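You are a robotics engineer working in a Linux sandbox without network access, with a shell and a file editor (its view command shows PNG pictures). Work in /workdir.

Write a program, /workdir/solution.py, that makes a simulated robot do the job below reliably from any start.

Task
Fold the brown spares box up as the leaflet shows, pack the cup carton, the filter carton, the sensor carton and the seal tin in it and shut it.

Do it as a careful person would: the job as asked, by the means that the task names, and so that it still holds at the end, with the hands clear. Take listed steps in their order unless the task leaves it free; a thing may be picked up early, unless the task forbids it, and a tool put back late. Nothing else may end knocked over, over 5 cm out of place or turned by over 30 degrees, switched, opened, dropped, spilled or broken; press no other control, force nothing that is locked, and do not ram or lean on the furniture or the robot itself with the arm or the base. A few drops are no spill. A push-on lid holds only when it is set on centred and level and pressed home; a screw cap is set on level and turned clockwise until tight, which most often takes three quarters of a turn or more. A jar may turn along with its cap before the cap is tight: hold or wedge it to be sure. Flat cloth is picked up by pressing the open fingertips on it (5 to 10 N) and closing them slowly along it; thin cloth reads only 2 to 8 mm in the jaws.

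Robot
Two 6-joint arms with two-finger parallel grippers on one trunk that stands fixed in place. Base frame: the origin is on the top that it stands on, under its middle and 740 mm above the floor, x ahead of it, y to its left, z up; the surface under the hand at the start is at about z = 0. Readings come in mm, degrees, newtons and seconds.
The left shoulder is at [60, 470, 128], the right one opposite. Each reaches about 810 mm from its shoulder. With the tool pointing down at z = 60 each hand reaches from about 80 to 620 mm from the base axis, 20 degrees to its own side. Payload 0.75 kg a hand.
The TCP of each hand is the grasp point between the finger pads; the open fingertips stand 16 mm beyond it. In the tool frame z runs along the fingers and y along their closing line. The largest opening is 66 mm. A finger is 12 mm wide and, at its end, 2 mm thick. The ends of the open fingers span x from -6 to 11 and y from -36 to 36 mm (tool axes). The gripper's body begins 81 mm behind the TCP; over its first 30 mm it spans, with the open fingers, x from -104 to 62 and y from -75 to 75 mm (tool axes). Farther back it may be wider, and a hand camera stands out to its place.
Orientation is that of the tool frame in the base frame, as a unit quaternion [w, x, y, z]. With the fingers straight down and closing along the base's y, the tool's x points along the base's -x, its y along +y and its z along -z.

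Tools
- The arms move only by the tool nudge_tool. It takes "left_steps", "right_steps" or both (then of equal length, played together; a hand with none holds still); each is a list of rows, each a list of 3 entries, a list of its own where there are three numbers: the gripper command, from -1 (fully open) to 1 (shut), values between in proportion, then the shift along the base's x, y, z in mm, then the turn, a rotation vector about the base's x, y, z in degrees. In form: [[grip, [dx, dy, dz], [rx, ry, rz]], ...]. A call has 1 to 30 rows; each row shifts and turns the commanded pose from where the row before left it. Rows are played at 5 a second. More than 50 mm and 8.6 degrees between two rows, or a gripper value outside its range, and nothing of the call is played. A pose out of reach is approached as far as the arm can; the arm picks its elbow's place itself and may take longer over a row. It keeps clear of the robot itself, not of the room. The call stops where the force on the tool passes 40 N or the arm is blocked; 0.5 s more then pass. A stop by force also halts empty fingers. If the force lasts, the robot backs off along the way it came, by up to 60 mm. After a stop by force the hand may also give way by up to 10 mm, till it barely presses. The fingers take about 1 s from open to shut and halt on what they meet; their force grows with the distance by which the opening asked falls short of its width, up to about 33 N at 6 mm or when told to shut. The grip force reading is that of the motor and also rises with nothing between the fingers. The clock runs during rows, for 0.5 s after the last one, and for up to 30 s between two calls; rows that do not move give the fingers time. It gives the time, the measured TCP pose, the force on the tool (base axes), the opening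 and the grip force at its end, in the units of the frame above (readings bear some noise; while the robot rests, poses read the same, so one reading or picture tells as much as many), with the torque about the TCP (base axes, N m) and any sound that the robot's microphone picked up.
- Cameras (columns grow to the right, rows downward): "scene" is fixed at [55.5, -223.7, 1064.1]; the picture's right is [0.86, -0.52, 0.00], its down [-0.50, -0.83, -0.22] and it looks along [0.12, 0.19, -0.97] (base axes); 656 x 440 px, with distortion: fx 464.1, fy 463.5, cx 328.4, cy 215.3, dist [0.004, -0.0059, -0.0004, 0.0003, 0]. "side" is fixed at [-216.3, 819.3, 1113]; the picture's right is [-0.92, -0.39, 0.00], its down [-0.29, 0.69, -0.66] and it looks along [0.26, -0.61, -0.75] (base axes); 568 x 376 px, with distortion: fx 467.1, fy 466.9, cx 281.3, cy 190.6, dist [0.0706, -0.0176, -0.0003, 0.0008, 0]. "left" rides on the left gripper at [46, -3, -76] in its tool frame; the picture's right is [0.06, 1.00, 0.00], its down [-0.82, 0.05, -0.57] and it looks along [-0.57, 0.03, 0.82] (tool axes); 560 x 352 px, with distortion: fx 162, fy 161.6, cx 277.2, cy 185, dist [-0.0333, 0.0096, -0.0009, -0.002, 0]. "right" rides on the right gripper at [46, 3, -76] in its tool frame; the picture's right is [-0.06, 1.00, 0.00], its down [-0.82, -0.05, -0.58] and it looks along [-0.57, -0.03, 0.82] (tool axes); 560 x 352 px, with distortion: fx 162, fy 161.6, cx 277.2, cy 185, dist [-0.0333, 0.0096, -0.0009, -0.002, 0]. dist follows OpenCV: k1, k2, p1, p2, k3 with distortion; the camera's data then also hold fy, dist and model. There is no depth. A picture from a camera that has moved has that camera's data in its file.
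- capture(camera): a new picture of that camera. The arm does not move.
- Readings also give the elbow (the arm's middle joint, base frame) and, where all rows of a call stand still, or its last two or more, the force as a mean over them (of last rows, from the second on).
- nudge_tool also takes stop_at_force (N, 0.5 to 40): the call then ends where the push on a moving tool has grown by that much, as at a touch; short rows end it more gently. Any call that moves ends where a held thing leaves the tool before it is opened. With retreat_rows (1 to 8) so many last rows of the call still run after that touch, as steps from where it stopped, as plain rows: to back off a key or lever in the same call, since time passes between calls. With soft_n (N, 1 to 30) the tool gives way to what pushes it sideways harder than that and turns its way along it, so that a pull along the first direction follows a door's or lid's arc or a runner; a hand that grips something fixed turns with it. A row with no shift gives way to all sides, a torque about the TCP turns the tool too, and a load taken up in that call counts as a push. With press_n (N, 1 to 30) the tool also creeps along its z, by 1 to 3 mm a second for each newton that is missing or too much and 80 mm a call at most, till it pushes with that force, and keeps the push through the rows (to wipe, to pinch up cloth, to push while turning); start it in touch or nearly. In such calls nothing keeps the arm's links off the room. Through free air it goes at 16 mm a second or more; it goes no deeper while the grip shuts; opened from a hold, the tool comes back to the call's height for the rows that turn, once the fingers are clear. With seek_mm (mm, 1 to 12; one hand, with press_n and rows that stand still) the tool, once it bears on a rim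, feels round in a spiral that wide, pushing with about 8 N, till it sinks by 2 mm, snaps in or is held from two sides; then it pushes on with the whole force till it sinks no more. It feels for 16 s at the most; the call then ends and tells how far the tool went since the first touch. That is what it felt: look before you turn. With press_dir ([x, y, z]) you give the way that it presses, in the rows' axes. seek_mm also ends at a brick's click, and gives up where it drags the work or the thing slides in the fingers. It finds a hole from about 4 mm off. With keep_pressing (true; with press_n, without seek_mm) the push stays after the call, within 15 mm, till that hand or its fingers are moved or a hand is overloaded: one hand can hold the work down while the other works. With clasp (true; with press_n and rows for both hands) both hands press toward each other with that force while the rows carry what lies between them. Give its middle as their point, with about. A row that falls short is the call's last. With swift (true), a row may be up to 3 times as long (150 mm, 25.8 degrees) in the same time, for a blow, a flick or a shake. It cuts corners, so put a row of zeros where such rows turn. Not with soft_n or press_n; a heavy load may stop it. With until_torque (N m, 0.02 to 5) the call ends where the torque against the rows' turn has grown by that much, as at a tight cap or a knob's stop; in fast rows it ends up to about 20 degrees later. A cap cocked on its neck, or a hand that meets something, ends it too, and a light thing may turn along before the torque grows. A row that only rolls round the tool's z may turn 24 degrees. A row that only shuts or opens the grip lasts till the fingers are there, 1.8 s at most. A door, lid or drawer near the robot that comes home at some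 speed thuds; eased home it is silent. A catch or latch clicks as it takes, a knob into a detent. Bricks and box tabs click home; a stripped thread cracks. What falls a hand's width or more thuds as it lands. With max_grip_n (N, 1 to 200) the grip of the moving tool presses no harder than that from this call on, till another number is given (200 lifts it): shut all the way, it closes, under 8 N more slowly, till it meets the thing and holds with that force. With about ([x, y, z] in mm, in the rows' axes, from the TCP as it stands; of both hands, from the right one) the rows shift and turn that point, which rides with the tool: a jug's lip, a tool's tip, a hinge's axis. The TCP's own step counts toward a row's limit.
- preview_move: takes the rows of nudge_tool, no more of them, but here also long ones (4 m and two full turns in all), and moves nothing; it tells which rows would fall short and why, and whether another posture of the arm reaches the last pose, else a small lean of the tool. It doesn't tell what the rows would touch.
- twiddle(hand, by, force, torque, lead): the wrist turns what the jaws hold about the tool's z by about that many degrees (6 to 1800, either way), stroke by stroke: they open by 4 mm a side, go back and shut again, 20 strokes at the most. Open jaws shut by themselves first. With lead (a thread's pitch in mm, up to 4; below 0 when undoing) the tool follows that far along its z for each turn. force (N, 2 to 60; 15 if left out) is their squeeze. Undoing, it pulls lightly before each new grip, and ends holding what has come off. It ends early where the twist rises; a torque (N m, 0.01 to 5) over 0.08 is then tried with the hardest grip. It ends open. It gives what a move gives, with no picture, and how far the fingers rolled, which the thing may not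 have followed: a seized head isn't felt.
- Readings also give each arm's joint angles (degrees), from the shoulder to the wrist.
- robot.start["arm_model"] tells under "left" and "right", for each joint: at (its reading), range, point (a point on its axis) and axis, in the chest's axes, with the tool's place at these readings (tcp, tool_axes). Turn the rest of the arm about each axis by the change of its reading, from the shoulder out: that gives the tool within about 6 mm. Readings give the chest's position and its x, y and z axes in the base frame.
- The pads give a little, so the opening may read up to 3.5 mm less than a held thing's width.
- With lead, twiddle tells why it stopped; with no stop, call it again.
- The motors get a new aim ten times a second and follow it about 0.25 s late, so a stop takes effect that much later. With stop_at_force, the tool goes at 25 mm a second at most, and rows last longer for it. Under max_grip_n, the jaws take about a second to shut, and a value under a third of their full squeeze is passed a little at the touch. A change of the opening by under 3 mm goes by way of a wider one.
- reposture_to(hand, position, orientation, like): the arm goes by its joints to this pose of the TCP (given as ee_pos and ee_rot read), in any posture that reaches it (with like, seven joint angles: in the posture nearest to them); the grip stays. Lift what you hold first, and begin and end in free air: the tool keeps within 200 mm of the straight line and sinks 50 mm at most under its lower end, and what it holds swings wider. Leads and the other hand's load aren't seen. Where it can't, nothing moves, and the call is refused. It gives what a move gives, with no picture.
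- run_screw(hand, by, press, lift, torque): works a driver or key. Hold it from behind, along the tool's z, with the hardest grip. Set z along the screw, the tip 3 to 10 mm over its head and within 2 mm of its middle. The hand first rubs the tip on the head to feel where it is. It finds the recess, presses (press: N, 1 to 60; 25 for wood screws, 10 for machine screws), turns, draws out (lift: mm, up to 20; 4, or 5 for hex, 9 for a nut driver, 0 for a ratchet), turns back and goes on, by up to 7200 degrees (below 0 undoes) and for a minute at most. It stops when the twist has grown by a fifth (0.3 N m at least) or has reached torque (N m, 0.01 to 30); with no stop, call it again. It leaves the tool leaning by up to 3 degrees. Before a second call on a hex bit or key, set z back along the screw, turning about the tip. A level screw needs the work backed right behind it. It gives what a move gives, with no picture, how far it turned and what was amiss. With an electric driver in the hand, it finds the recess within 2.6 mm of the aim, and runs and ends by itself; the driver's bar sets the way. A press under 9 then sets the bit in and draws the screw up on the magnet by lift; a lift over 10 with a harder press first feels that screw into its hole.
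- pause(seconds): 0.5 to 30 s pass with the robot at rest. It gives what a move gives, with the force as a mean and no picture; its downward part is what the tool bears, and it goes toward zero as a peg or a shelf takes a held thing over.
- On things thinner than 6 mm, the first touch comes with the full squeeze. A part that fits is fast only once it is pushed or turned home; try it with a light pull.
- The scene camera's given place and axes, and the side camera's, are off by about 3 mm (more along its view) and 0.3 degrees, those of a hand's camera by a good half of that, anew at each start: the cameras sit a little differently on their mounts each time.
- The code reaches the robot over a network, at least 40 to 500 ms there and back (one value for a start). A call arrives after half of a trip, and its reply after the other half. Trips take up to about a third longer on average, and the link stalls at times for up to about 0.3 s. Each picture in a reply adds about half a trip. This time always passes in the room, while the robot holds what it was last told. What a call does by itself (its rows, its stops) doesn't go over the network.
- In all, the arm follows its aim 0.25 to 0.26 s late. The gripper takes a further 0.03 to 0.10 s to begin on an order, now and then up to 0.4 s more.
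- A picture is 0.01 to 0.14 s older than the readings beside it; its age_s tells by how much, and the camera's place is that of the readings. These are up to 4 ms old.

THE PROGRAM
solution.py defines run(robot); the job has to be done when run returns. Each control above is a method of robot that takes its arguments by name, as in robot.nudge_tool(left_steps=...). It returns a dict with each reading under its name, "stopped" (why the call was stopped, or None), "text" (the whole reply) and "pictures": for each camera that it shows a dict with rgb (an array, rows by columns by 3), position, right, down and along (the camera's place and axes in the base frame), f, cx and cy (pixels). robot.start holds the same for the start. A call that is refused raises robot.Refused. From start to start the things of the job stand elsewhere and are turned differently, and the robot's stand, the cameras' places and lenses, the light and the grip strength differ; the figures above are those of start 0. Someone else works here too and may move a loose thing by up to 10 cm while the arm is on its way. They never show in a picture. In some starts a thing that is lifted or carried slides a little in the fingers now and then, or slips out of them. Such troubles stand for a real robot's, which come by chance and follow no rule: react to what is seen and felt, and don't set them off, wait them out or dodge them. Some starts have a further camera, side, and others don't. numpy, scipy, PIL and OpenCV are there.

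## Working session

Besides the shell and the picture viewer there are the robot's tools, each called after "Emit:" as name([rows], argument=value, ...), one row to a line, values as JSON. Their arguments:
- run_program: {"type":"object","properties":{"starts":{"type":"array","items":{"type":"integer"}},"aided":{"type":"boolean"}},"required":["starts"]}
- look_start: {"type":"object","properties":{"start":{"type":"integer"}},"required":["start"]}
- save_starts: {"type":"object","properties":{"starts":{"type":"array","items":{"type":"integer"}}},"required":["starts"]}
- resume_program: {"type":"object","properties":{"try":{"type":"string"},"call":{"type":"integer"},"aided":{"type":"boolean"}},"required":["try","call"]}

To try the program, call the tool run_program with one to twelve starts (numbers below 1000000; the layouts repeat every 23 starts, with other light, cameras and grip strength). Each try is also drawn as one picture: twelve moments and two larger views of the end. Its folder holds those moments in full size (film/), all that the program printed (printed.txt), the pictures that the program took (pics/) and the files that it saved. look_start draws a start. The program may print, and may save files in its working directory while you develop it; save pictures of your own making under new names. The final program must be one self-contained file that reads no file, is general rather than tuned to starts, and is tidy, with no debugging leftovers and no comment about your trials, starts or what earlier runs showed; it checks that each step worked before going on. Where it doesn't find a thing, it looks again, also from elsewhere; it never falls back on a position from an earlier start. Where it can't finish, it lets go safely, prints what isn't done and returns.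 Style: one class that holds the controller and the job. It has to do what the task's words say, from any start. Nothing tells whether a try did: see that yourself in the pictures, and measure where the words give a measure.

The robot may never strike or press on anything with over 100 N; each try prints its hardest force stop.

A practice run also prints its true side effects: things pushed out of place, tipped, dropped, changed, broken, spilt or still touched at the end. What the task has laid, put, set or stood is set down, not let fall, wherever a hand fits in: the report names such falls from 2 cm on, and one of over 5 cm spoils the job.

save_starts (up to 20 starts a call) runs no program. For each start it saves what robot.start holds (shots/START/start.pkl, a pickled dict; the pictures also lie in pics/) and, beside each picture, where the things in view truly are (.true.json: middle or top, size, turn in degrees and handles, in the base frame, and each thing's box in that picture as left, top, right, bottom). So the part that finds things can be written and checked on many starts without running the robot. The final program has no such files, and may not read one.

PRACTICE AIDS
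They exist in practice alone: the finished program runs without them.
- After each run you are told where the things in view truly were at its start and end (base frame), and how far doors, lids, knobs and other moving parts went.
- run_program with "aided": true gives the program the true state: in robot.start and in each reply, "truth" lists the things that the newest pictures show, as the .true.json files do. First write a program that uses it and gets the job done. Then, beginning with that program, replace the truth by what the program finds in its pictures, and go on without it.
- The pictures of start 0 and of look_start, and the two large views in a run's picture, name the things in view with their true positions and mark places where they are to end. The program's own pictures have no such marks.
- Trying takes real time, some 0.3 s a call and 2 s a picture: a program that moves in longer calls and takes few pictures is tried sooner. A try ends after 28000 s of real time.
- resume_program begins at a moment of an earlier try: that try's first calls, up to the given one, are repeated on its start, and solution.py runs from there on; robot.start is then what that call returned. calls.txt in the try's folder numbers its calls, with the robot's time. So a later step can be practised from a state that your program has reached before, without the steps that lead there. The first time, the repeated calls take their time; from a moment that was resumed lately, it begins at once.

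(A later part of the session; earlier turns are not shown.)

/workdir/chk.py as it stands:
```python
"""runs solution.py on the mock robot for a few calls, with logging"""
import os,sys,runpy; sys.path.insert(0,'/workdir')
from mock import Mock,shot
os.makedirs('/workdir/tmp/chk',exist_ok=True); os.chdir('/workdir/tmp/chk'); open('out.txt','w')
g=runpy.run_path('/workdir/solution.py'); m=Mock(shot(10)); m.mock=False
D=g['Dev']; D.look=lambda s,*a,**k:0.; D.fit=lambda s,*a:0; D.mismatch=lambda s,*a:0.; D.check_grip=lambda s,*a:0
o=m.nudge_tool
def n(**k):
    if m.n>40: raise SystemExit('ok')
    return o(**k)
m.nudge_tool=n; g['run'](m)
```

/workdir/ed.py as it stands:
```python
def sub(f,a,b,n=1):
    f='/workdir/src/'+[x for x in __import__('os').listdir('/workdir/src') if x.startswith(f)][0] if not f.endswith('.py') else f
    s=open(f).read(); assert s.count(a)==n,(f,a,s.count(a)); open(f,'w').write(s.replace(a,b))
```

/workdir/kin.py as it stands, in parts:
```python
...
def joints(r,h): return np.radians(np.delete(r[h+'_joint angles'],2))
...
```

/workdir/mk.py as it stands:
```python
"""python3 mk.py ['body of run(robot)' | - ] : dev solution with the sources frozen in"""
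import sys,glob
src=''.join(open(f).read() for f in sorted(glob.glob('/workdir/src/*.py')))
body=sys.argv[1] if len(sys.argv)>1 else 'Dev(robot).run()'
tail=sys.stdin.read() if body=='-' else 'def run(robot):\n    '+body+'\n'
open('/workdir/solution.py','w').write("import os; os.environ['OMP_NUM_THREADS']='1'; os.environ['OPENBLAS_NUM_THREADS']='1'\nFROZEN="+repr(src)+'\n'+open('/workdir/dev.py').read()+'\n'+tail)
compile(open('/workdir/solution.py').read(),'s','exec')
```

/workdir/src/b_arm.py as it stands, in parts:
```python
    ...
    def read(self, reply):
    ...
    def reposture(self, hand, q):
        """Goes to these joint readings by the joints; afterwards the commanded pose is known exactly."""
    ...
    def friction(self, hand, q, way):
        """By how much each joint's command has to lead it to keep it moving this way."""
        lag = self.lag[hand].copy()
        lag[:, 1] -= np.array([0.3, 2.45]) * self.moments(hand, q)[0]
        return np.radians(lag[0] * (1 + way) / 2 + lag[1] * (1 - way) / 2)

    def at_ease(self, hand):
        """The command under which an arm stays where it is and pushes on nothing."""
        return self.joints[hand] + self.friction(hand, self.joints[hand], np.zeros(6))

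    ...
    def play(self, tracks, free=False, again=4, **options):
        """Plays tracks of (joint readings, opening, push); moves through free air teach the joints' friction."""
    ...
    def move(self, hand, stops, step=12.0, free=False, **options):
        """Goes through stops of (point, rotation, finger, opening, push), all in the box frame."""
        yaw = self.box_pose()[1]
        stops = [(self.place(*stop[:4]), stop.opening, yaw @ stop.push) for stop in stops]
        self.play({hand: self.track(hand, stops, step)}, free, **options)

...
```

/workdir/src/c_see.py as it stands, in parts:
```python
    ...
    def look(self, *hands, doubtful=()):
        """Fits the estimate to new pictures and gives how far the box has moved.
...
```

```bash
cd /workdir && cat ed.py && cat > tmp/e.py <<'EOF'
from ed import sub
sub('a_', """        self.order, self.goal = {}, {}
""", """        self.order, self.goal, self.adrift = {}, {}, set()
""")
sub('b_', """        self.order[hand] = q.copy()
        self.goal[hand] = self.joints[hand].copy()
""", """        self.order[hand] = q.copy()
        self.adrift.discard(hand)
        self.goal[hand] = self.joints[hand].copy()
""")
sub('b_', """        \"\"\"Plays tracks of (joint readings, opening, push); moves through free air teach the joints' friction.\"\"\"
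""", """        \"\"\"Plays tracks of (joint readings, opening, push); moves through free air teach the joints' friction.
        A stop leaves the arms adrift: their commanded poses are then known only roughly.\"\"\"
""")
sub('b_', """                self.order.update({hand: self.at_ease(hand) for hand in (HANDS if reply["stopped"] else tracks)})
""", """                for hand in HANDS if reply["stopped"] else tracks:
                    self.order[hand] = self.at_ease(hand)
                    self.adrift.add(hand)
""")
sub('b_', """                return self.play(rest, False, again - 1, **options)
        for hand in tracks if free else ():
""", """                return self.play(rest, False, again - 1, **options) if len(entries) > 1 else None
        for hand in set(tracks) - self.adrift if free else ():
""")
sub('d_r', """        opening = self.grip[hand] if opening is None else opening
        other, frames""", """        if hand in self.adrift:
            with suppress(self.robot.Refused):
                self.reposture(hand, self.at_ease(hand))
        opening = self.grip[hand] if opening is None else opening
        other, frames""")
sub('d_z', "> 0.04 + 0.02 * self.tries:", "> 0.04 * (1 + self.tries):")
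sub('f_', """        self.move("right", brace[1:], 8.0, True)
""", """        self.move("right", brace[1:], 8.0, True)
        self.look()
""")
EOF
python3 -c "import sys; sys.path.insert(0,'.'); exec(open('tmp/e.py').read())"; cat src/e_fold.py
```

```text
def sub(f,a,b,n=1):
    f='/workdir/src/'+[x for x in __import__('os').listdir('/workdir/src') if x.startswith(f)][0] if not f.endswith('.py') else f
    s=open(f).read(); assert s.count(a)==n,(f,a,s.count(a)); open(f,'w').write(s.replace(a,b))

    # ------------------------------------------------------------------ folding

    def angle(self, name):
        return float(self.state[SLOT[name][0]])

    def assume(self, angles):
        for name, angle in angles.items():
            self.state[SLOT[name]] = angle

    def shaped(self, angles):
        """The state with the creases at these angles."""
        state = self.state.copy()
        for crease, angle in angles.items():
            state[SLOT[crease]] = angle
        return state

    def carried(self, name, stop, angles):
        """A stop given on the flat blank, taken along by a panel when the creases stand at these angles."""
        shift, rotation = self.frames(self.shaped(angles), local=True)[name]
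        return stop._replace(point=shift + rotation @ stop.point, rotation=rotation @ stop.rotation,
                             push=rotation @ stop.push)

    def insist(self, hand, stop, most=16.0):
        """Leads the command on until the fingertip has got to a stop against the card's spring."""
        lead = np.zeros(3)
        for _ in range(3):
            short = stop.point - self.fingertip(hand, stop.finger)
            if np.linalg.norm(short) > 1.5:
                lead += 0.9 * short
                lead *= min(1.0, most / np.linalg.norm(lead))
                self.move(hand, [stop._replace(point=stop.point + lead)], 4.0)

    def enter_slit(self, inner):
        """Feels for the slit beside a back ear with the inner finger, stepping it out by the jaws alone. Gives the stop at which it sank in."""
        s, opening, card = np.sign(inner.point[0]), inner.opening, CARD + 1.0
        places = np.arange(95.0, 104.0, 0.2)
        odds = np.exp(-np.square((places - 99.4) / 2.2))
        for count in range(10):
            above = inner._replace(point=np.array([inner.point[0] + s * (inner.opening - opening) / 2, inner.point[1], card + 6.0]), opening=opening)
            self.move("left", [above] * 3 + [above._replace(point=above.point - [0.0, 0.0, 7.0], push=(0.0, 0.0, -7.0))], 3.0)
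            tip = self.fingertip("left", inner.finger)
            self.log("  peck", tip, round(card, 1), self.width["left"])
            if count and tip[2] < card - 1.3:
                return inner._replace(point=np.array([*tip[:2], card - CARD - 1.0]), opening=opening, push=(0.0, 0.0, -6.0))
            card = card if count else tip[2]
            self.move("left", [above], 3.0)
            odds *= 1.0 - 0.95 * np.exp(-np.square((places - s * tip[0]) / 0.9))
            opening = np.clip(opening + 2.0 * (s * tip[0] - places[odds.argmax()]), 46.0, OPENING)
        raise Trouble("the finger did not find the slit beside the ear")

    def start_side(self, sign):
        """Pinches a side's back ear across its width and rolls the side up with it."""
        name, s = "side" + sign, float(sign + "1")

        def plan(closing):
            inner = Stop(np.array([94.0 * s, 95.0, 12.0]), lean(-5 * s, 0, [closing, 0, 0]), -closing * s, OPENING)
            held = Stop(np.array([121.2 * s, 95.0, -0.5]), lean(0, 0, [closing, 0, 0]), 0, 30.0)
            loose = Stop(np.array([124.0 * s, 95.0, 2.0]), held.rotation, 0, 52.0)
            return ([inner._replace(point=inner.point + [0.0, 0.0, 35.0]), inner]
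                    + [self.carried(name, held, {name: angle}) for angle in (10, 20, 30, 40, 48, 55)]
                    + [self.carried(name, loose._replace(point=loose.point + [0, 0, z]), {name: 55}) for z in (0, 8, 30)])

        stops = self.prepare("left", plan, [(1,), (-1,)], [(-20.0 * s, -20.0), (0.0, -40.0), (0.0, -60.0)])
        self.move("left", stops[1:2], free=True)
        down = self.enter_slit(stops[1])
        level = down._replace(rotation=turn([0, (5.0 + 0.8 * np.sin(2.0 * self.tries)) * s, 0]) @ down.rotation, opening=46.0)
        pinch = level._replace(point=down.point + [22.0 * s, 0.0, 0.4], finger=0, opening=30.0)
        self.move("left", [down._replace(opening=down.opening / 2 + 24.0), down._replace(opening=48.0), level] + [pinch] * 5, 3.0, max_grip_n=25)
        self.check_grip("left", "ear", 42.3)
        self.move("left", stops[2:8], 5.0)
        self.wait(3)
        self.move("left", stops[8:], max_grip_n=200)
        self.assume({name: 27.0})
        self.look("left", doubtful=[name])
        if self.angle(name) < 14.0:
            raise Trouble("the side did not come up")

    def fold_side(self, sign):
        """Pushes a side far over the floor and holds it there, so that it springs back to upright."""
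        name, s = "side" + sign, float(sign + "1")

        def plan(closing, v):
            def pushing(angle, lift=0.0):
                edge = self.carried(name, Stop(np.array([(144.7 if angle < 82 else 134.7) * s, v, 0.0]), np.eye(3), 0, 0), {name: angle}).point
                below = min(10.0, edge[2] - 2.0) * (angle < 82) * np.array([0.14 * s, 0.0, 1.0])
                return Stop(edge - below + [0.0, 0.0, lift], lean(8 * s, 10, [closing, 0, 0]), closing * s,
                            np.interp(angle, [30, 90], [OPENING, 24.0]))
            first = pushing(np.clip(self.angle(name), 20.0, 75.0))
            first = first._replace(point=first.point + [6.0 * s, 0.0, 0.0])
            return ([first._replace(point=first.point + [0.0, 0.0, 45.0]), first]
                    + [pushing(angle) for angle in (45, 60, 75, 90, 105, 120, 133, 145) if angle > self.angle(name)]
                    + [pushing(angle) for angle in (125, 105, 85, 72)] + [pushing(72, 40.0)])

        if self.angle(name) < 14.0:
            self.start_side(sign)
        stops = self.prepare("left", plan, list(product((1, -1), (25.0, 45.0))), [(-20.0 * s, -20.0), (0.0, -40.0), (0.0, -60.0)])
        self.move("left", stops[1:2], 15.0, True)
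        self.move("left", stops[2:-5], 5.0)
        self.insist("left", stops[-6])
        self.wait(6)
        self.move("left", stops[-5:], 10.0)
        self.assume({name: 85.0, "front ear" + sign: -8.0, "back ear" + sign: -8.0})
        self.loosen(**{f"{end} ear{sign}": [5.0] for end in ("front", "back")})
        self.look("left", doubtful=[name])
        if self.angle(name) < 76.0:
            raise Trouble("the side does not stay up")

    def twist(self, hand, name, stops, rest):
        """Pinches a panel at the third stop, takes it round to the tenth, holds it there and lets it spring back."""
        self.move(hand, stops[1:2], 15.0, True)
        self.move(hand, stops[2:3] * 4)
        self.check_grip(hand, name.strip("+-"))
        self.move(hand, stops[3:10], 9.0)
        self.wait(6)
        self.check_grip(hand, name.strip("+-"))
        self.move(hand, stops[10:], 12.0)
        self.assume({name: rest})
        self.loosen(**{name: [4.0]})

    def fold_ear(self, end, sign):
        """Pinches an ear of an upright side from above and twists it well past square."""
        name, side = f"{end} ear{sign}", "side" + sign
        s, t = float(sign + "1"), 1.0 if end == "back" else -1.0
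        hand = "left" if end == "back" else "right"

        def plan(ahead, closing, tilt):
            def at(angle, opening, out=0.0):
                rotation = aim([-s, -tilt * t, 0.0], np.array([0, 0, closing]))
                stop = Stop(np.array([(121.0 + out) * s, (100.5 - 10.0 * tilt) * t, 1.5]), rotation, 0, opening)
                return self.carried(name, stop, {name: angle, side: 88.0})
            now = self.angle(name)
            return ([at(now, 30.0 + ahead / 3, out)._replace(rotation=at(now + ahead, 0.0).rotation) for out in (50.0, 0.0)]
                    + [at(angle, 0.0) for angle in np.linspace(now + ahead, 138, 8)]
                    + [at(110, 0.0), at(82, 0.0), at(82, 18.0), at(82, 18.0, 50.0)])

        spots = [(u * s, -v * t) for u in (-55.0, 0.0) for v in (20.0, 55.0)] + [(0.0, -100.0 * t), (0.0, -150.0 * t)]
        self.twist(hand, name, self.prepare(hand, plan, list(product((0.0, 24.0, 36.0), (1, -1), (0.0, 0.2))), spots), 79.0)

    @staticmethod
    def tipped(stop, pivot, angle):
        """A stop turned about a line across the box that lies on the table at this y."""
        rotation, pivot = turn([angle, 0.0, 0.0]), np.array([0.0, pivot, 0.0])
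        return stop._replace(point=pivot + rotation @ (stop.point - pivot), rotation=rotation @ stop.rotation)

    def tip_box(self, hand, pivot, angle):
        """Pinches a side and tips the box by it. Setting it down again leaves the hand holding it on the table."""
        def plan(closing):
            pinch = Stop(np.array([96.5, 16.0, 25.0]), lean(0, -29 * SIGN[hand], [closing, 0, 0]), 0, 0.0)
            above = pinch._replace(point=pinch.point - 55.0 * pinch.rotation[:, 2], opening=30.0)
            return [above, pinch._replace(opening=30.0), pinch, self.tipped(pinch, pivot, angle)]

        stops = self.prepare(hand, plan, [(SIGN[hand],)])
        self.move(hand, stops[1:2], 15.0, True)
        self.move(hand, stops[2:3] * 4)
        self.check_grip(hand, "side")
        self.way_down[hand] = [stops[2], stops[2]._replace(push=(0.0, 0.0, -18.0))]
        self.move(hand, stops[3:], 8.0)
        self.check_grip(hand, "side")

    def front_plan(self, closing, bent):
        """One finger lifts the flat front from below, or the jaws straddle the bent one. That finger
        rolls the inner wall over while the other backs the front wall."""
        def at(front, over, reach, tilt, opening=None, push=(0.0, 0.0, 0.0), gap=0.0):
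            inner = max(min(over / 2, 12.0), over - 96.0)
            angles = {"front": front, "rim": over - inner, "inner": inner}
            tip = self.carried("inner", Stop(np.array([50.0, -126.7 - reach, 0.0]), np.eye(3), 0, 0.0), angles).point
            if opening is None:
                opening = ((turn([front, 0, 0]) @ (tip + [0.0, 73.0, 0.0]))[2] + gap) / np.sin(np.radians(front + tilt))
            return Stop(tip, lean(0, -tilt, [0, closing, 0]), closing, min(opening, 64.0), push)

        def shifted(stop, *shift):
            return stop._replace(point=stop.point + shift)

        rolling = [(89, 50, 37, 38, 64.0, (0, 2, -2)), (90, 85, 37, 36, None, (0, 3, -6)), (90, 108, 36, 24, None, (0, 3, -8)),
                   (89, 125, 34, 14, None, (0, -3, -9), 5.0), (89, 142, 33, 6, None, (0, -6, -7), 4.0), (89, 155, 33, 0, None, (0, -6, -3), 2.0)]
        if bent:
            front = min(self.angle("front"), 65.0)
            astride = at(front, min(self.angle("rim") + self.angle("inner"), 115.0), 33, 90.0 - front, 64.0)
            return ([shifted(astride, 0.0, -30.0, 45.0), shifted(astride, 0.0, -8.0, 12.0), astride]
                    + [at(angle, over, 30, 90.0 - angle, gap=1.0) for angle, over in np.linspace((front + 6.0, 116.0), (90.0, 130.0), 3)]
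                    + [at(*stage) for stage in rolling[-2:]])
        under = Stop(np.array([50.0, -150.0, 7.0]), lean(0, -38, [0, closing, 0]), closing, 0.0)
        return ([shifted(under, 0.0, -45.0, 40.0), shifted(under, 0.0, -15.0, 8.0), under]
                + [shifted(at(front, 22, 45.3, 38, 0.0), 0.0, 10.0, -24.0) for front in (22, 32, 42)]
                + [at(*stage) for stage in [(55, 16, 24, 38, 0.0), (70, 16, 31, 38, 20.0), (84, 18, 36, 38, 50.0)] + rolling])

    def fold_front(self):
        """Tips the blank up to get a finger under the front, then folds the front wall over the ears."""
        if self.clicks:
            return
        bent = self.angle("front") > 25.0 and self.angle("rim") + self.angle("inner") > 35.0
        self.withdraw("left")
        stops = self.prepare("right", self.front_plan, [(1, bent), (-1, bent)])
        self.tip_box("left", 292.0, 0.0 if bent else -9.0)
        self.move("right", stops[1:3], 10.0, True)
        self.set_down("left")
        self.move("right", stops[3:6], 6.0)
        if not bent:
            self.assume({"front": 42.0, "rim": 11.0, "inner": 10.0, "side+": 89.0})
            self.look("right", doubtful=["front"])
        if self.angle("front") < 25.0:
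            raise Trouble("the finger did not get under the front")
        self.assume({"front": 52.0, "rim": 46.0, "inner": 38.0})
        for stop in stops[6:]:
            self.move("right", [stop], 6.0)
        self.relax("right")
        self.release("left", 20.0)
        self.withdraw("left")
        self.lock_front(stops[0].finger)
        self.assume({"front": 89.5, "rim": 82.0, "inner": 97.0, "side-": 89.0, "front ear+": 90.0, "front ear-": 90.0})
        self.move("right", [self.here("right", OPENING)._replace(point=self.fingertip("right") + [0.0, -25.0, 25.0])], 15.0, True)
        self.loosen(box=[6.0, 6.0, 3.0])
        self.look("right")

    def lock_front(self, closing):
        """Squeezes the foot of the inner wall to the front wall, so that its tabs slide to their slots, then strokes and presses them in."""
        def at(opening, height, push=0.0, tilt=0.0):
            point = np.array([u, outer + max(opening, 9.0) / 2, height])
            return Stop(point, lean(0, tilt, [0, closing, 0]), 0, opening, (0.0, 0.0, push))

        u, outer, _ = self.fingertip("right", -closing)
        self.move("right", [at(self.grip["right"], 7.0, -6.0)], 3.0)
        self.move("right", [at(opening, 7.0) for opening in np.arange(24.0, -1.0, -4.0).repeat(2)] + [at(0.0, 7.0)] * 3)
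        for _ in range(3):
            if self.width["right"] > 10.5:
                self.move("right", [at(0.0, 9.0, 3.0, -12.0), at(0.0, 7.0)], 3.0)
        self.check_grip("right", "folded front wall", 8.0)
        outer = self.fingertip("right", -closing)[1]
        for height, squeeze in ((7.0, 11), (24.0, 11), (16.0, 15), (24.0, 19)):
            if not self.clicks:
                if height > 7.0:
                    self.move("right", [self.here("right", 15.0)] * 2 + [at(15.0, height)], 6.0)
                self.move("right", [at(0.0, height)] * 5, max_grip_n=squeeze)
                self.move("right", [at(0.0, height - 3.5, -11.0)] * 2, 2.0)
        loose = self.here("right", 18.0)
        self.move("right", [loose] * 3 + [loose._replace(point=at(4.0, 62.0).point)] + [at(4.0, 62.0)] * 2, 8.0, max_grip_n=200)
        self.move("right", [at(4.0, 51.0)] + [at(4.0, 50.5, -10.0)] * 2 + [at(4.0, 62.0)], 3.0)
        if not self.clicks:
            raise Trouble("the tabs of the inner wall did not click")
```

```bash
cd /workdir && cat tmp/drop.py; for s in 145 153 142; do echo == $s; grep -n "STEP 17" -A200 runs/054_start$s/out.txt | grep -v "look for \(cup\|filter\|sensor\)" | grep "DROP\|TROUBLE\|look for\|STEP 18\|choose" | cut -c1-120 | head -24; done
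```

```text
class T(Dev):
    def carry(s,name,grip):
        s.dropping=name if name not in s.__dict__.setdefault('dropped',set()) else None
        return super().carry(name,grip)
    def move(s,hand,stops,step=12.,free=False,**o):
        if len(stops)==3 and step==14 and o.get('again')==0 and s.dropping:
            s.dropped.add(s.dropping); rng=np.random.default_rng(int(abs(s.state[0])*1e6)+len(s.dropped))
            at=rng.uniform(-140,-40); origin,yaw=s.box_pose()
            rows=s.track(hand,[(s.place(*x[:4]),x.opening,yaw@x.push) for x in stops],step)
            ys=[(yaw.T@(p+R@TIP-origin))[1] for p,R in (s.tool(hand,r[0]) for r in rows)]
            k=min(int(np.searchsorted(ys,at)),len(rows)-1)
            s.play({hand:rows[:k+1]+[(rows[k][0],OPENING,rows[k][2])]*5})
            s.wait(1); t=[x for x in s.robot.capture(camera='scene').get('truth',[]) if x['name']==s.dropping]
            if t:
                m=[1,-1 if s.mirrored else 1,1]; s.log('DROP',s.dropping,round(ys[k]),'lies',(yaw.T@(np.array(t[0]['centre'])*m-origin)).round(),'tilt',t[0].get('tilt'))
            else: s.log('DROP',s.dropping,round(ys[k]),'unseen')
            s.move(hand,[s.here(hand,stops[0].opening)]*4)
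            raise Trouble('test drop')
        return super().move(hand,stops,step,free,**o)
def run(robot): T(robot).run()
== 145
185-[496] choose right 20.0 (1, -180, -90, 0, 0) None
186-[499]   look for seal tin right 0.9 94 -198 (42.0, 42.0, 19.0)
187-[505] DROP seal tin -82 lies [-21. -83.  21.] tilt 90
188-[506] TROUBLE test drop
199-[517]   look for seal tin scene 0.28 174 -88 (42.0, 42.0, 19.0)
200-[517]   look for seal tin scene 0.63 183 -84 (42.0, 19.0, 42.0)
201-[517]   look for seal tin scene 0.63 183 -84 (42.0, 19.0, 42.0)
202-[517]   look for seal tin side 0.27 129 19 (42.0, 42.0, 19.0)
203-[517]   look for seal tin side 0.47 249 41 (42.0, 19.0, 42.0)
204-[517]   look for seal tin side 0.47 249 41 (42.0, 19.0, 42.0)
214-[522]   look for seal tin scene 0.28 174 -88 (42.0, 42.0, 19.0)
215-[522]   look for seal tin scene 0.62 183 -84 (42.0, 19.0, 42.0)
216-[522]   look for seal tin scene 0.62 183 -84 (42.0, 19.0, 42.0)
217-[522]   look for seal tin side 0.27 129 19 (42.0, 42.0, 19.0)
218-[522]   look for seal tin side 0.47 249 41 (42.0, 19.0, 42.0)
219-[522]   look for seal tin side 0.47 249 41 (42.0, 19.0, 42.0)
220-[525]   look for seal tin right 0.18 177 28 (42.0, 42.0, 19.0)
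221-[525]   look for seal tin right 0.23 208 83 (42.0, 19.0, 42.0)
222-[525]   look for seal tin right 0.23 208 83 (42.0, 19.0, 42.0)
223-[528]   look for seal tin right 0.11 177 27 (42.0, 42.0, 19.0)
224-[528]   look for seal tin right 0.21 167 78 (42.0, 19.0, 42.0)
225-[528]   look for seal tin right 0.21 167 78 (42.0, 19.0, 42.0)
226-[531]   look for seal tin right 0.43 354 -396 (42.0, 42.0, 19.0)
227-[531]   look for seal tin right 0.21 208 75 (42.0, 19.0, 42.0)
== 153
202-[526] choose right 13.0 (1, -45, -90, 15, 0) None
203-[530]   look for seal tin right 0.91 169 -263 (42.0, 42.0, 19.0)
204-[536] DROP seal tin -59 lies [-27. -66.  61.] tilt 2
205-[537] TROUBLE test drop
216-[548]   look for seal tin scene 0.91 196 -74 (42.0, 42.0, 19.0)
217-[548]   look for seal tin scene 0.71 191 -73 (42.0, 19.0, 42.0)
218-[548]   look for seal tin scene 0.71 191 -73 (42.0, 19.0, 42.0)
219-[549] choose right 20.0 (1,) None
222-[563] choose right 20.0 (1, -180, -90, 0, 0) None
223-[566]   look for seal tin right 0.34 183 -75 (42.0, 42.0, 19.0)
224-[566]   look for seal tin right 0.56 178 -57 (42.0, 19.0, 42.0)
225-[566]   look for seal tin right 0.56 178 -57 (42.0, 19.0, 42.0)
235-[570]   look for seal tin scene 0.9 177 -74 (42.0, 42.0, 19.0)
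236-[570]   look for seal tin scene 0.7 171 -72 (42.0, 19.0, 42.0)
237-[570]   look for seal tin scene 0.7 171 -72 (42.0, 19.0, 42.0)
238-[570] choose right 20.0 (1, -180, -90, 0, 0) None
239-[573]   look for seal tin right 0.37 178 -58 (42.0, 42.0, 19.0)
240-[573]   look for seal tin right 0.61 163 -78 (42.0, 19.0, 42.0)
241-[573]   look for seal tin right 0.61 163 -78 (42.0, 19.0, 42.0)
251-[577]   look for seal tin scene 0.9 177 -74 (42.0, 42.0, 19.0)
252-[577]   look for seal tin scene 0.7 171 -72 (42.0, 19.0, 42.0)
253-[577]   look for seal tin scene 0.7 171 -72 (42.0, 19.0, 42.0)
254-[577] choose right 20.0 (1, -180, -90, 0, 0) None
255-[580]   look for seal tin right 0.38 177 -59 (42.0, 42.0, 19.0)
== 142
192-[537] choose right 17.0 (1, -180, -90, -15, 0) None
193-[540]   look for seal tin right 0.89 195 -416 (42.0, 42.0, 19.0)
194-[547] DROP seal tin -62 lies [-37. -25.  13.] tilt 180
195-[548] TROUBLE test drop
206-[562]   look for seal tin scene 0.56 166 -20 (42.0, 42.0, 19.0)
207-[562]   look for seal tin scene 0.56 163 -19 (42.0, 19.0, 42.0)
208-[562]   look for seal tin scene 0.56 163 -19 (42.0, 19.0, 42.0)
209-[562]   look for seal tin side 0.43 166 -23 (42.0, 42.0, 19.0)
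210-[562]   look for seal tin side 0.41 134 34 (42.0, 19.0, 42.0)
211-[562]   look for seal tin side 0.41 134 34 (42.0, 19.0, 42.0)
221-[567]   look for seal tin scene 0.56 166 -20 (42.0, 42.0, 19.0)
222-[567]   look for seal tin scene 0.56 163 -19 (42.0, 19.0, 42.0)
223-[567]   look for seal tin scene 0.56 163 -19 (42.0, 19.0, 42.0)
224-[567]   look for seal tin side 0.43 166 -22 (42.0, 42.0, 19.0)
225-[567]   look for seal tin side 0.41 134 34 (42.0, 19.0, 42.0)
226-[567]   look for seal tin side 0.41 134 34 (42.0, 19.0, 42.0)
227-[570]   look for seal tin right 0.55 163 -19 (42.0, 42.0, 19.0)
228-[570]   look for seal tin right 0.54 168 -23 (42.0, 19.0, 42.0)
229-[570]   look for seal tin right 0.54 168 -23 (42.0, 19.0, 42.0)
230-[573]   look for seal tin right 0.56 163 -20 (42.0, 42.0, 19.0)
231-[573]   look for seal tin right 0.22 174 83 (42.0, 19.0, 42.0)
232-[573]   look for seal tin right 0.22 174 83 (42.0, 19.0, 42.0)
233-[576]   look for seal tin right 0.57 164 -19 (42.0, 42.0, 19.0)
234-[576]   look for seal tin right 0.21 211 82 (42.0, 19.0, 42.0)
```

```bash
cd /workdir && python3 mk.py && python3 chk.py && python3 mock.py 7 && grep -c TROUBLE tmp/mock/7/out.txt
```

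```text
ok
```

```bash
cd /workdir && python3 mock.py 7; grep -c TROUBLE tmp/mock/7/out.txt
```

```text
7 calls 334 time 894 cpu 53
0
```

Emit:
run_program(starts=[173,174,175,176,177,178,179,180,181,182,183,184], aided=true)

```text
start 173: the program ran to its end; ended at 1132 s after 604 calls; force stops 0; side effects: none; picture: runs/059_start173/film.png
truly, at the start (base frame, mm): brown spares box middle [201.0, 98.0, 2.0], turned -9.0 degrees; cup carton middle [191.0, -346.0, 15.0], turned 114.0 degrees; brown spares box inside top [201.0, 100.0, 3.0], turned -9.0 degrees; filter carton middle [161.0, -265.0, 14.0], turned 105.0 degrees; sensor carton middle [271.0, -317.0, 14.0], turned 107.0 degrees; seal tin middle [242.0, -235.0, 14.0], turned 110.0 degrees; brown spares box lid flap middle [242.0, 367.0, 2.0], turned to 0.0 degrees (shut 90.0, open 0.0); spares tray middle [217.0, -291.0, 6.0], turned 110.0 degrees; brown spares box right lid wing middle [338.0, 269.0, 2.0], turned to 0.0 degrees (shut 90.0, open 0.0); brown spares box lid middle [229.0, 282.0, 2.0], turned to 0.0 degrees (shut 90.0, open 0.0); leaflet middle [477.0, 147.0, 133.0], turned -98.0 degrees; brown spares box right back ear middle [334.0, 174.0, 2.0], turned to 0.0 degrees (shut 90.0, open 0.0); brown spares box left lid wing middle [120.0, 302.0, 2.0], turned to 0.0 degrees (shut 90.0, open 0.0); brown spares box back wall middle [215.0, 193.0, 2.0], turned to -0.0 degrees (shut 90.0, open 0.0)
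truly, at the end (base frame, mm): brown spares box middle [189.0, -5.0, 2.0], turned 4.0 degrees; brown spares box inside top [189.0, -3.0, 3.0], turned 4.0 degrees; leaflet middle [477.0, 147.0, 133.0], turned -98.0 degrees; spares tray middle [217.0, -291.0, 6.0], turned 110.0 degrees; brown spares box right back ear middle [254.0, 69.0, 26.0], turned to 89.4 degrees (shut 90.0, open 0.0); brown spares box wall top middle [195.0, -73.0, 50.0], turned to 81.0 degrees (shut 90.0, open 0.0); brown spares box front wall middle [195.0, -77.0, 26.0], turned to 89.5 degrees (shut 90.0, open 0.0); brown spares box inner wall middle [194.0, -70.0, 27.0], turned to 98.0 degrees (shut 90.0, open 0.0); brown spares box back wall middle [184.0, 67.0, 26.0], turned to 87.5 degrees (shut 90.0, open 0.0); brown spares box lid flap middle [194.0, -65.0, 26.0], turned to 85.7 degrees (shut 90.0, open 0.0); brown spares box right lid wing middle [279.0, 6.0, 30.0], turned to 97.0 degrees (shut 90.0, open 0.0)
truly, parts that move: brown spares box lid flap turns from 90 (shut) to 0 (open) degrees: 0 at the start, -20.5 to 121.4 on the way, 85.7 at the end; brown spares box right lid wing turns from 90 (shut) to 0 (open) degrees: 0 at the start, -0.6 to 163.3 on the way, 97 at the end; brown spares box lid turns from 90 (shut) to 0 (open) degrees: 0 at the start, -0.2 to 94 on the way, 94 at the end; brown spares box right back ear turns from 90 (shut) to 0 (open) degrees: 0 at the start, -16.5 to 138.6 on the way, 89.4 at the end; brown spares box left lid wing turns from 90 (shut) to 0 (open) degrees: 0 at the start, 0 to 164.6 on the way, 95.5 at the end; brown spares box back wall turns from 90 (shut) to 0 (open) degrees: -0 at the start, -1.1 to 90.6 on the way, 87.5 at the end;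 brown spares box right side turns from 90 (shut) to 0 (open) degrees: 0 at the start, -0.1 to 142 on the way, 89.7 at the end; brown spares box left back ear turns from 90 (shut) to 0 (open) degrees: 0 at the start, -24.1 to 137.2 on the way, 89.4 at the end

start 174: the program ran to its end; ended at 1039 s after 504 calls; force stops 0; side effects: none; picture: runs/059_start174/film.png
truly, at the start (base frame, mm): brown spares box middle [168.0, 62.0, 2.0], turned 8.0 degrees; cup carton middle [159.0, -270.0, 15.0], turned 87.0 degrees; brown spares box inside top [168.0, 64.0, 3.0], turned 8.0 degrees; filter carton middle [169.0, -183.0, 14.0], turned 78.0 degrees; sensor carton middle [244.0, -280.0, 14.0], turned 80.0 degrees; seal tin middle [255.0, -194.0, 14.0], turned 83.0 degrees; brown spares box right lid wing middle [249.0, 265.0, 2.0], turned to 0.0 degrees (shut 90.0, open 0.0); spares tray middle [207.0, -232.0, 6.0], turned 83.0 degrees; leaflet middle [483.0, 123.0, 133.0], turned -105.0 degrees; brown spares box lid flap middle [128.0, 331.0, 2.0], turned to 0.0 degrees (shut 90.0, open 0.0); brown spares box right back ear middle [273.0, 174.0, 2.0], turned to 0.0 degrees (shut 90.0, open 0.0); brown spares box lid middle [141.0, 246.0, 2.0], turned to 0.0 degrees (shut 90.0, open 0.0)
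truly, at the end (base frame, mm): brown spares box middle [181.0, 5.0, 2.0], turned 4.0 degrees; brown spares box inside top [181.0, 7.0, 3.0], turned 4.0 degrees; leaflet middle [483.0, 123.0, 133.0], turned -105.0 degrees; spares tray middle [207.0, -232.0, 6.0], turned 83.0 degrees; brown spares box right back ear middle [246.0, 79.0, 26.0], turned to 89.4 degrees (shut 90.0, open 0.0); brown spares box wall top middle [187.0, -63.0, 50.0], turned to 80.7 degrees (shut 90.0, open 0.0); brown spares box front wall middle [187.0, -66.0, 26.0], turned to 89.5 degrees (shut 90.0, open 0.0); brown spares box back wall middle [176.0, 78.0, 26.0], turned to 87.4 degrees (shut 90.0, open 0.0); brown spares box inner wall middle [186.0, -59.0, 27.0], turned to 98.3 degrees (shut 90.0, open 0.0); brown spares box right lid wing middle [271.0, 17.0, 31.0], turned to 95.9 degrees (shut 90.0, open 0.0); brown spares box lid flap middle [186.0, -55.0, 29.0], turned to 86.6 degrees (shut 90.0, open 0.0); brown spares box right side middle [278.0, 13.0, 26.0], turned to 89.7 degrees (shut 90.0, open 0.0)
truly, parts that move: brown spares box right lid wing turns from 90 (shut) to 0 (open) degrees: 0 at the start, 0 to 162.7 on the way, 95.9 at the end; brown spares box lid flap turns from 90 (shut) to 0 (open) degrees: 0 at the start, -16.6 to 124.1 on the way, 86.6 at the end; brown spares box right back ear turns from 90 (shut) to 0 (open) degrees: 0 at the start, -21.6 to 138.7 on the way, 89.4 at the end; brown spares box lid turns from 90 (shut) to 0 (open) degrees: 0 at the start, -0.2 to 93.8 on the way, 93 at the end; brown spares box inner wall turns from 90 (shut) to 0 (open) degrees: 0 at the start, 0 to 107.9 on the way, 98.3 at the end; brown spares box right side turns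 from 90 (shut) to 0 (open) degrees: 0 at the start, -0.1 to 143.9 on the way, 89.7 at the end; brown spares box back wall turns from 90 (shut) to 0 (open) degrees: -0 at the start, -1.1 to 90.6 on the way, 87.4 at the end; brown spares box left back ear turns from 90 (shut) to 0 (open) degrees: 0 at the start, -15.7 to 139 on the way, 89.4 at the end

start 175: the program ran to its end; ended at 1229 s after 536 calls; force stops 0; side effects: none; picture: runs/059_start175/film.png
truly, at the start (base frame, mm): brown spares box middle [185.0, 80.0, 2.0], turned -10.0 degrees; cup carton middle [184.0, -250.0, 15.0], turned -166.0 degrees; brown spares box inside top [185.0, 82.0, 3.0], turned -10.0 degrees; filter carton middle [98.0, -265.0, 14.0], turned -175.0 degrees; sensor carton middle [169.0, -166.0, 14.0], turned -173.0 degrees; seal tin middle [83.0, -180.0, 14.0], turned -170.0 degrees; brown spares box lid flap middle [234.0, 348.0, 2.0], turned to 0.0 degrees (shut 90.0, open 0.0); spares tray middle [134.0, -215.0, 6.0], turned -170.0 degrees; brown spares box right lid wing middle [327.0, 247.0, 2.0], turned to 0.0 degrees (shut 90.0, open 0.0); leaflet middle [491.0, 154.0, 133.0], turned -75.0 degrees; brown spares box lid middle [218.0, 264.0, 2.0], turned to 0.0 degrees (shut 90.0, open 0.0); brown spares box right back ear middle [321.0, 152.0, 2.0], turned to 0.0 degrees (shut 90.0, open 0.0); brown spares box left lid wing middle [110.0, 286.0, 2.0], turned to 0.0 degrees (shut 90.0, open 0.0); brown spares box inner wall middle [158.0, -67.0, 2.0], turned to 0.0 degrees (shut 90.0, open 0.0); brown spares box right front ear middle [286.0, -37.0, 2.0], turned to -0.0 degrees (shut 90.0, open 0.0); brown spares box back wall middle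 [202.0, 175.0, 2.0], turned to -0.0 degrees (shut 90.0, open 0.0)
truly, at the end (base frame, mm): brown spares box middle [192.0, -11.0, 2.0], turned 5.0 degrees; brown spares box inside top [192.0, -9.0, 3.0], turned 5.0 degrees; leaflet middle [491.0, 154.0, 133.0], turned -75.0 degrees; spares tray middle [134.0, -214.0, 6.0], turned -170.0 degrees; brown spares box wall top middle [198.0, -79.0, 50.0], turned to 83.3 degrees (shut 90.0, open 0.0); brown spares box right back ear middle [256.0, 63.0, 26.0], turned to 89.4 degrees (shut 90.0, open 0.0); brown spares box front wall middle [199.0, -83.0, 26.0], turned to 89.4 degrees (shut 90.0, open 0.0); brown spares box lid flap middle [198.0, -71.0, 27.0], turned to 86.0 degrees (shut 90.0, open 0.0); brown spares box back wall middle [186.0, 61.0, 26.0], turned to 87.5 degrees (shut 90.0, open 0.0); brown spares box right side middle [289.0, -3.0, 26.0], turned to 89.6 degrees (shut 90.0, open 0.0)
truly, parts that move: brown spares box lid flap turns from 90 (shut) to 0 (open) degrees: 0 at the start, -22.9 to 119.1 on the way, 86 at the end; brown spares box right lid wing turns from 90 (shut) to 0 (open) degrees: 0 at the start, -0.2 to 162.9 on the way, 94.6 at the end; brown spares box lid turns from 90 (shut) to 0 (open) degrees: 0 at the start, -0.2 to 93.7 on the way, 93.7 at the end; brown spares box right back ear turns from 90 (shut) to 0 (open) degrees: 0 at the start, -18.2 to 138.5 on the way, 89.4 at the end; brown spares box left lid wing turns from 90 (shut) to 0 (open) degrees: 0 at the start, -0.2 to 165.4 on the way, 98.7 at the end; brown spares box inner wall turns from 90 (shut) to 0 (open) degrees: 0 at the start, 0 to 108.4 on the way, 95.8 at the end; brown spares box right front ear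 turns from 90 (shut) to 0 (open) degrees: -0 at the start, -18.2 to 136.9 on the way, 89.6 at the end; brown spares box back wall turns from 90 (shut) to 0 (open) degrees: -0 at the start, -1.1 to 90.5 on the way, 87.5 at the end

start 176: the program ran to its end; ended at 1062 s after 526 calls; force stops 0; side effects: none; picture: runs/059_start176/film.png
truly, at the start (base frame, mm): brown spares box middle [172.0, -143.0, 2.0], turned 146.0 degrees; cup carton middle [268.0, 191.0, 15.0], turned -168.0 degrees; brown spares box inside top [171.0, -145.0, 3.0], turned 146.0 degrees; filter carton middle [182.0, 178.0, 14.0], turned -177.0 degrees; sensor carton middle [256.0, 275.0, 14.0], turned -175.0 degrees; seal tin middle [170.0, 264.0, 14.0], turned -172.0 degrees; brown spares box left front ear middle [326.0, -131.0, 2.0], turned to -0.0 degrees (shut 90.0, open 0.0); brown spares box inner wall middle [257.0, -20.0, 2.0], turned to 0.0 degrees (shut 90.0, open 0.0); brown spares box wall top middle [241.0, -42.0, 2.0], turned to -0.0 degrees (shut 90.0, open 0.0); brown spares box front wall middle [226.0, -64.0, 2.0], turned to -0.0 degrees (shut 90.0, open 0.0); brown spares box left side middle [271.0, -212.0, 2.0], turned to 0.0 degrees (shut 90.0, open 0.0); brown spares box right front ear middle [127.0, 5.0, 2.0], turned to -0.0 degrees (shut 90.0, open 0.0); spares tray middle [219.0, 228.0, 6.0], turned -172.0 degrees; brown spares box left back ear middle [217.0, -290.0, 2.0], turned to 0.0 degrees (shut 90.0, open 0.0); brown spares box right side middle [72.0, -75.0, 2.0], turned to 0.0 degrees (shut 90.0, open 0.0); brown spares box back wall middle [118.0, -222.0, 2.0], turned to -0.0 degrees (shut 90.0, open 0.0)
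truly, at the end (base frame, mm): spares tray middle [219.0, 228.0, 6.0], turned -172.0 degrees; brown spares box wall top middle [195.0, 63.0, 50.0], turned to 86.9 degrees (shut 90.0, open 0.0); brown spares box back wall middle [190.0, -78.0, 26.0], turned to 87.4 degrees (shut 90.0, open 0.0); brown spares box front wall middle [195.0, 67.0, 26.0], turned to 89.4 degrees (shut 90.0, open 0.0); brown spares box inner wall middle [195.0, 60.0, 26.0], turned to 92.3 degrees (shut 90.0, open 0.0); brown spares box lid flap middle [195.0, 55.0, 27.0], turned to 86.0 degrees (shut 90.0, open 0.0); brown spares box left lid wing middle [283.0, -13.0, 30.0], turned to 93.2 degrees (shut 90.0, open 0.0)
truly, parts that move: brown spares box left front ear turns from 90 (shut) to 0 (open) degrees: -0 at the start, -16.4 to 137 on the way, 89.6 at the end; brown spares box inner wall turns from 90 (shut) to 0 (open) degrees: 0 at the start, 0 to 109 on the way, 92.3 at the end; brown spares box wall top turns from 90 (shut) to 0 (open) degrees: -0 at the start, -0.1 to 98.6 on the way, 86.9 at the end; brown spares box front wall turns from 90 (shut) to 0 (open) degrees: -0 at the start, -0 to 90.8 on the way, 89.4 at the end; brown spares box left side turns from 90 (shut) to 0 (open) degrees: 0 at the start, -0.1 to 141.8 on the way, 89.7 at the end; brown spares box right front ear turns from 90 (shut) to 0 (open) degrees: -0 at the start, -17.7 to 138.7 on the way, 89.6 at the end; brown spares box left back ear turns from 90 (shut) to 0 (open) degrees: 0 at the start, -16.4 to 138.3 on the way, 89.5 at the end; brown spares box right side turns from 90 (shut) to 0 (open) degrees: 0 at the start, -0.1 to 142.5 on the way, 89.7 at the end

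start 177: the program ran to its end; ended at 1264 s after 515 calls; force stops 0; side effects: none; picture: runs/059_start177/film.png
truly, at the start (base frame, mm): brown spares box middle [210.0, 67.0, 2.0], turned 4.0 degrees; cup carton middle [157.0, -241.0, 15.0], turned 29.0 degrees; brown spares box inside top [210.0, 69.0, 3.0], turned 4.0 degrees; filter carton middle [235.0, -203.0, 14.0], turned 20.0 degrees; sensor carton middle [193.0, -318.0, 14.0], turned 22.0 degrees; seal tin middle [272.0, -282.0, 14.0], turned 25.0 degrees; spares tray middle [214.0, -262.0, 6.0], turned 25.0 degrees; brown spares box right lid wing middle [306.0, 263.0, 2.0], turned to 0.0 degrees (shut 90.0, open 0.0); brown spares box lid flap middle [191.0, 338.0, 2.0], turned to 0.0 degrees (shut 90.0, open 0.0); brown spares box lid middle [197.0, 253.0, 2.0], turned to 0.0 degrees (shut 90.0, open 0.0); brown spares box inner wall middle [221.0, -83.0, 2.0], turned to 0.0 degrees (shut 90.0, open 0.0); brown spares box right back ear middle [323.0, 170.0, 2.0], turned to 0.0 degrees (shut 90.0, open 0.0); brown spares box wall top middle [219.0, -56.0, 2.0], turned to -0.0 degrees (shut 90.0, open 0.0); leaflet middle [492.0, 79.0, 133.0], turned -90.0 degrees; brown spares box right front ear middle [337.0, -22.0, 2.0], turned to -0.0 degrees (shut 90.0, open 0.0); brown spares box front wall middle [217.0, -29.0, 2.0], turned to -0.0 degrees (shut 90.0, open 0.0)
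truly, at the end (base frame, mm): brown spares box middle [193.0, -3.0, 2.0], turned 4.0 degrees; brown spares box inside top [193.0, -1.0, 3.0], turned 4.0 degrees; spares tray middle [214.0, -262.0, 6.0], turned 25.0 degrees; leaflet middle [492.0, 79.0, 133.0], turned -90.0 degrees; brown spares box right back ear middle [257.0, 71.0, 26.0], turned to 89.4 degrees (shut 90.0, open 0.0); brown spares box wall top middle [198.0, -71.0, 50.0], turned to 81.8 degrees (shut 90.0, open 0.0); brown spares box front wall middle [198.0, -74.0, 26.0], turned to 89.5 degrees (shut 90.0, open 0.0); brown spares box inner wall middle [198.0, -67.0, 27.0], turned to 97.2 degrees (shut 90.0, open 0.0); brown spares box lid flap middle [197.0, -63.0, 28.0], turned to 86.3 degrees (shut 90.0, open 0.0); brown spares box back wall middle [188.0, 70.0, 26.0], turned to 87.4 degrees (shut 90.0, open 0.0); brown spares box right lid wing middle [282.0, 8.0, 31.0], turned to 97.3 degrees (shut 90.0, open 0.0)
truly, parts that move: brown spares box right lid wing turns from 90 (shut) to 0 (open) degrees: 0 at the start, -0.5 to 172 on the way, 97.3 at the end; brown spares box lid flap turns from 90 (shut) to 0 (open) degrees: 0 at the start, -21.7 to 120.9 on the way, 86.3 at the end; brown spares box lid turns from 90 (shut) to 0 (open) degrees: 0 at the start, -0.2 to 93.9 on the way, 93.3 at the end; brown spares box inner wall turns from 90 (shut) to 0 (open) degrees: 0 at the start, 0 to 104.4 on the way, 97.2 at the end; brown spares box right back ear turns from 90 (shut) to 0 (open) degrees: 0 at the start, -12.9 to 138.1 on the way, 89.4 at the end; brown spares box wall top turns from 90 (shut) to 0 (open) degrees: -0 at the start, -0.1 to 98.6 on the way, 81.8 at the end; brown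 spares box right front ear turns from 90 (shut) to 0 (open) degrees: -0 at the start, -12.9 to 137.9 on the way, 89.6 at the end; brown spares box front wall turns from 90 (shut) to 0 (open) degrees: -0 at the start, -0 to 90.8 on the way, 89.5 at the end

start 178: the program ran to its end; ended at 1309 s after 549 calls; force stops 0; side effects: none; picture: runs/059_start178/film.png
truly, at the start (base frame, mm): brown spares box middle [198.0, 61.0, 2.0], turned -3.0 degrees; cup carton middle [175.0, -285.0, 15.0], turned 80.0 degrees; brown spares box inside top [199.0, 63.0, 3.0], turned -3.0 degrees; filter carton middle [196.0, -201.0, 14.0], turned 71.0 degrees; sensor carton middle [258.0, -306.0, 14.0], turned 73.0 degrees; seal tin middle [280.0, -222.0, 14.0], turned 76.0 degrees; spares tray middle [228.0, -254.0, 6.0], turned 76.0 degrees; leaflet middle [464.0, 181.0, 133.0], turned -82.0 degrees; brown spares box lid flap middle [214.0, 333.0, 2.0], turned to 0.0 degrees (shut 90.0, open 0.0); brown spares box right lid wing middle [319.0, 243.0, 2.0], turned to 0.0 degrees (shut 90.0, open 0.0); brown spares box lid middle [209.0, 247.0, 2.0], turned to 0.0 degrees (shut 90.0, open 0.0); brown spares box right back ear middle [324.0, 149.0, 2.0], turned to 0.0 degrees (shut 90.0, open 0.0); brown spares box inner wall middle [190.0, -89.0, 2.0], turned to 0.0 degrees (shut 90.0, open 0.0)
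truly, at the end (base frame, mm): brown spares box middle [188.0, -9.0, 2.0], turned 4.0 degrees; brown spares box inside top [188.0, -7.0, 3.0], turned 4.0 degrees; leaflet middle [464.0, 181.0, 133.0], turned -82.0 degrees; spares tray middle [227.0, -254.0, 6.0], turned 76.0 degrees; brown spares box wall top middle [194.0, -77.0, 50.0], turned to 80.8 degrees (shut 90.0, open 0.0); brown spares box right back ear middle [252.0, 65.0, 25.0], turned to 89.5 degrees (shut 90.0, open 0.0); brown spares box front wall middle [194.0, -81.0, 26.0], turned to 89.5 degrees (shut 90.0, open 0.0); brown spares box inner wall middle [194.0, -73.0, 27.0], turned to 98.3 degrees (shut 90.0, open 0.0); brown spares box lid flap middle [193.0, -69.0, 23.0], turned to 84.5 degrees (shut 90.0, open 0.0); brown spares box back wall middle [183.0, 63.0, 26.0], turned to 87.6 degrees (shut 90.0, open 0.0)
truly, parts that move: brown spares box lid flap turns from 90 (shut) to 0 (open) degrees: 0 at the start, -16.7 to 118.3 on the way, 84.5 at the end; brown spares box right lid wing turns from 90 (shut) to 0 (open) degrees: 0 at the start, -0.1 to 164.9 on the way, 98.3 at the end; brown spares box lid turns from 90 (shut) to 0 (open) degrees: 0 at the start, -0.2 to 95.2 on the way, 95.2 at the end; brown spares box right back ear turns from 90 (shut) to 0 (open) degrees: 0 at the start, -17.7 to 137.5 on the way, 89.5 at the end; brown spares box inner wall turns from 90 (shut) to 0 (open) degrees: 0 at the start, 0 to 108.5 on the way, 98.3 at the end; brown spares box right front ear turns from 90 (shut) to 0 (open) degrees: -0 at the start, -17.8 to 136.8 on the way, 89.6 at the end; brown spares box back wall turns from 90 (shut) to 0 (open) degrees: -0 at the start, -1.1 to 90.6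 on the way, 87.6 at the end; brown spares box left lid wing turns from 90 (shut) to 0 (open) degrees: 0 at the start, 0 to 166.9 on the way, 98 at the end

start 179: the program ran to its end; ended at 987 s after 511 calls; force stops 0; side effects: none; picture: runs/059_start179/film.png
truly, at the start (base frame, mm): brown spares box middle [179.0, 113.0, 2.0], turned 17.0 degrees; cup carton middle [258.0, -282.0, 15.0], turned -168.0 degrees; brown spares box inside top [179.0, 115.0, 3.0], turned 17.0 degrees; filter carton middle [171.0, -294.0, 14.0], turned -177.0 degrees; sensor carton middle [246.0, -197.0, 14.0], turned -175.0 degrees; seal tin middle [160.0, -208.0, 14.0], turned -172.0 degrees; brown spares box inner wall middle [224.0, -30.0, 2.0], turned to 0.0 degrees (shut 90.0, open 0.0); brown spares box wall top middle [216.0, -4.0, 2.0], turned to -0.0 degrees (shut 90.0, open 0.0); brown spares box right front ear middle [323.0, 56.0, 2.0], turned to -0.0 degrees (shut 90.0, open 0.0); brown spares box front wall middle [208.0, 22.0, 2.0], turned to -0.0 degrees (shut 90.0, open 0.0); leaflet middle [476.0, 113.0, 133.0], turned -99.0 degrees; brown spares box right side middle [295.0, 149.0, 2.0], turned to 0.0 degrees (shut 90.0, open 0.0); brown spares box left front ear middle [93.0, -15.0, 2.0], turned to -0.0 degrees (shut 90.0, open 0.0); brown spares box left side middle [64.0, 78.0, 2.0], turned to 0.0 degrees (shut 90.0, open 0.0); spares tray middle [209.0, -245.0, 6.0], turned -172.0 degrees; brown spares box right back ear middle [266.0, 240.0, 2.0], turned to 0.0 degrees (shut 90.0, open 0.0)
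truly, at the end (base frame, mm): brown spares box middle [188.0, -20.0, 2.0], turned 3.0 degrees; brown spares box inside top [188.0, -19.0, 3.0], turned 3.0 degrees; leaflet middle [476.0, 113.0, 133.0], turned -99.0 degrees; spares tray middle [209.0, -245.0, 6.0], turned -172.0 degrees; brown spares box wall top middle [192.0, -89.0, 50.0], turned to 81.0 degrees (shut 90.0, open 0.0); brown spares box front wall middle [192.0, -92.0, 26.0], turned to 89.5 degrees (shut 90.0, open 0.0); brown spares box right back ear middle [254.0, 52.0, 26.0], turned to 89.4 degrees (shut 90.0, open 0.0); brown spares box inner wall middle [192.0, -85.0, 27.0], turned to 98.0 degrees (shut 90.0, open 0.0); brown spares box lid flap middle [191.0, -80.0, 25.0], turned to 85.1 degrees (shut 90.0, open 0.0); brown spares box right side middle [285.0, -15.0, 26.0], turned to 89.7 degrees (shut 90.0, open 0.0); brown spares box right lid wing middle [278.0, -11.0, 29.0], turned to 95.9 degrees (shut 90.0, open 0.0); brown spares box back wall middle [184.0, 52.0, 26.0], turned to 87.5 degrees (shut 90.0, open 0.0)
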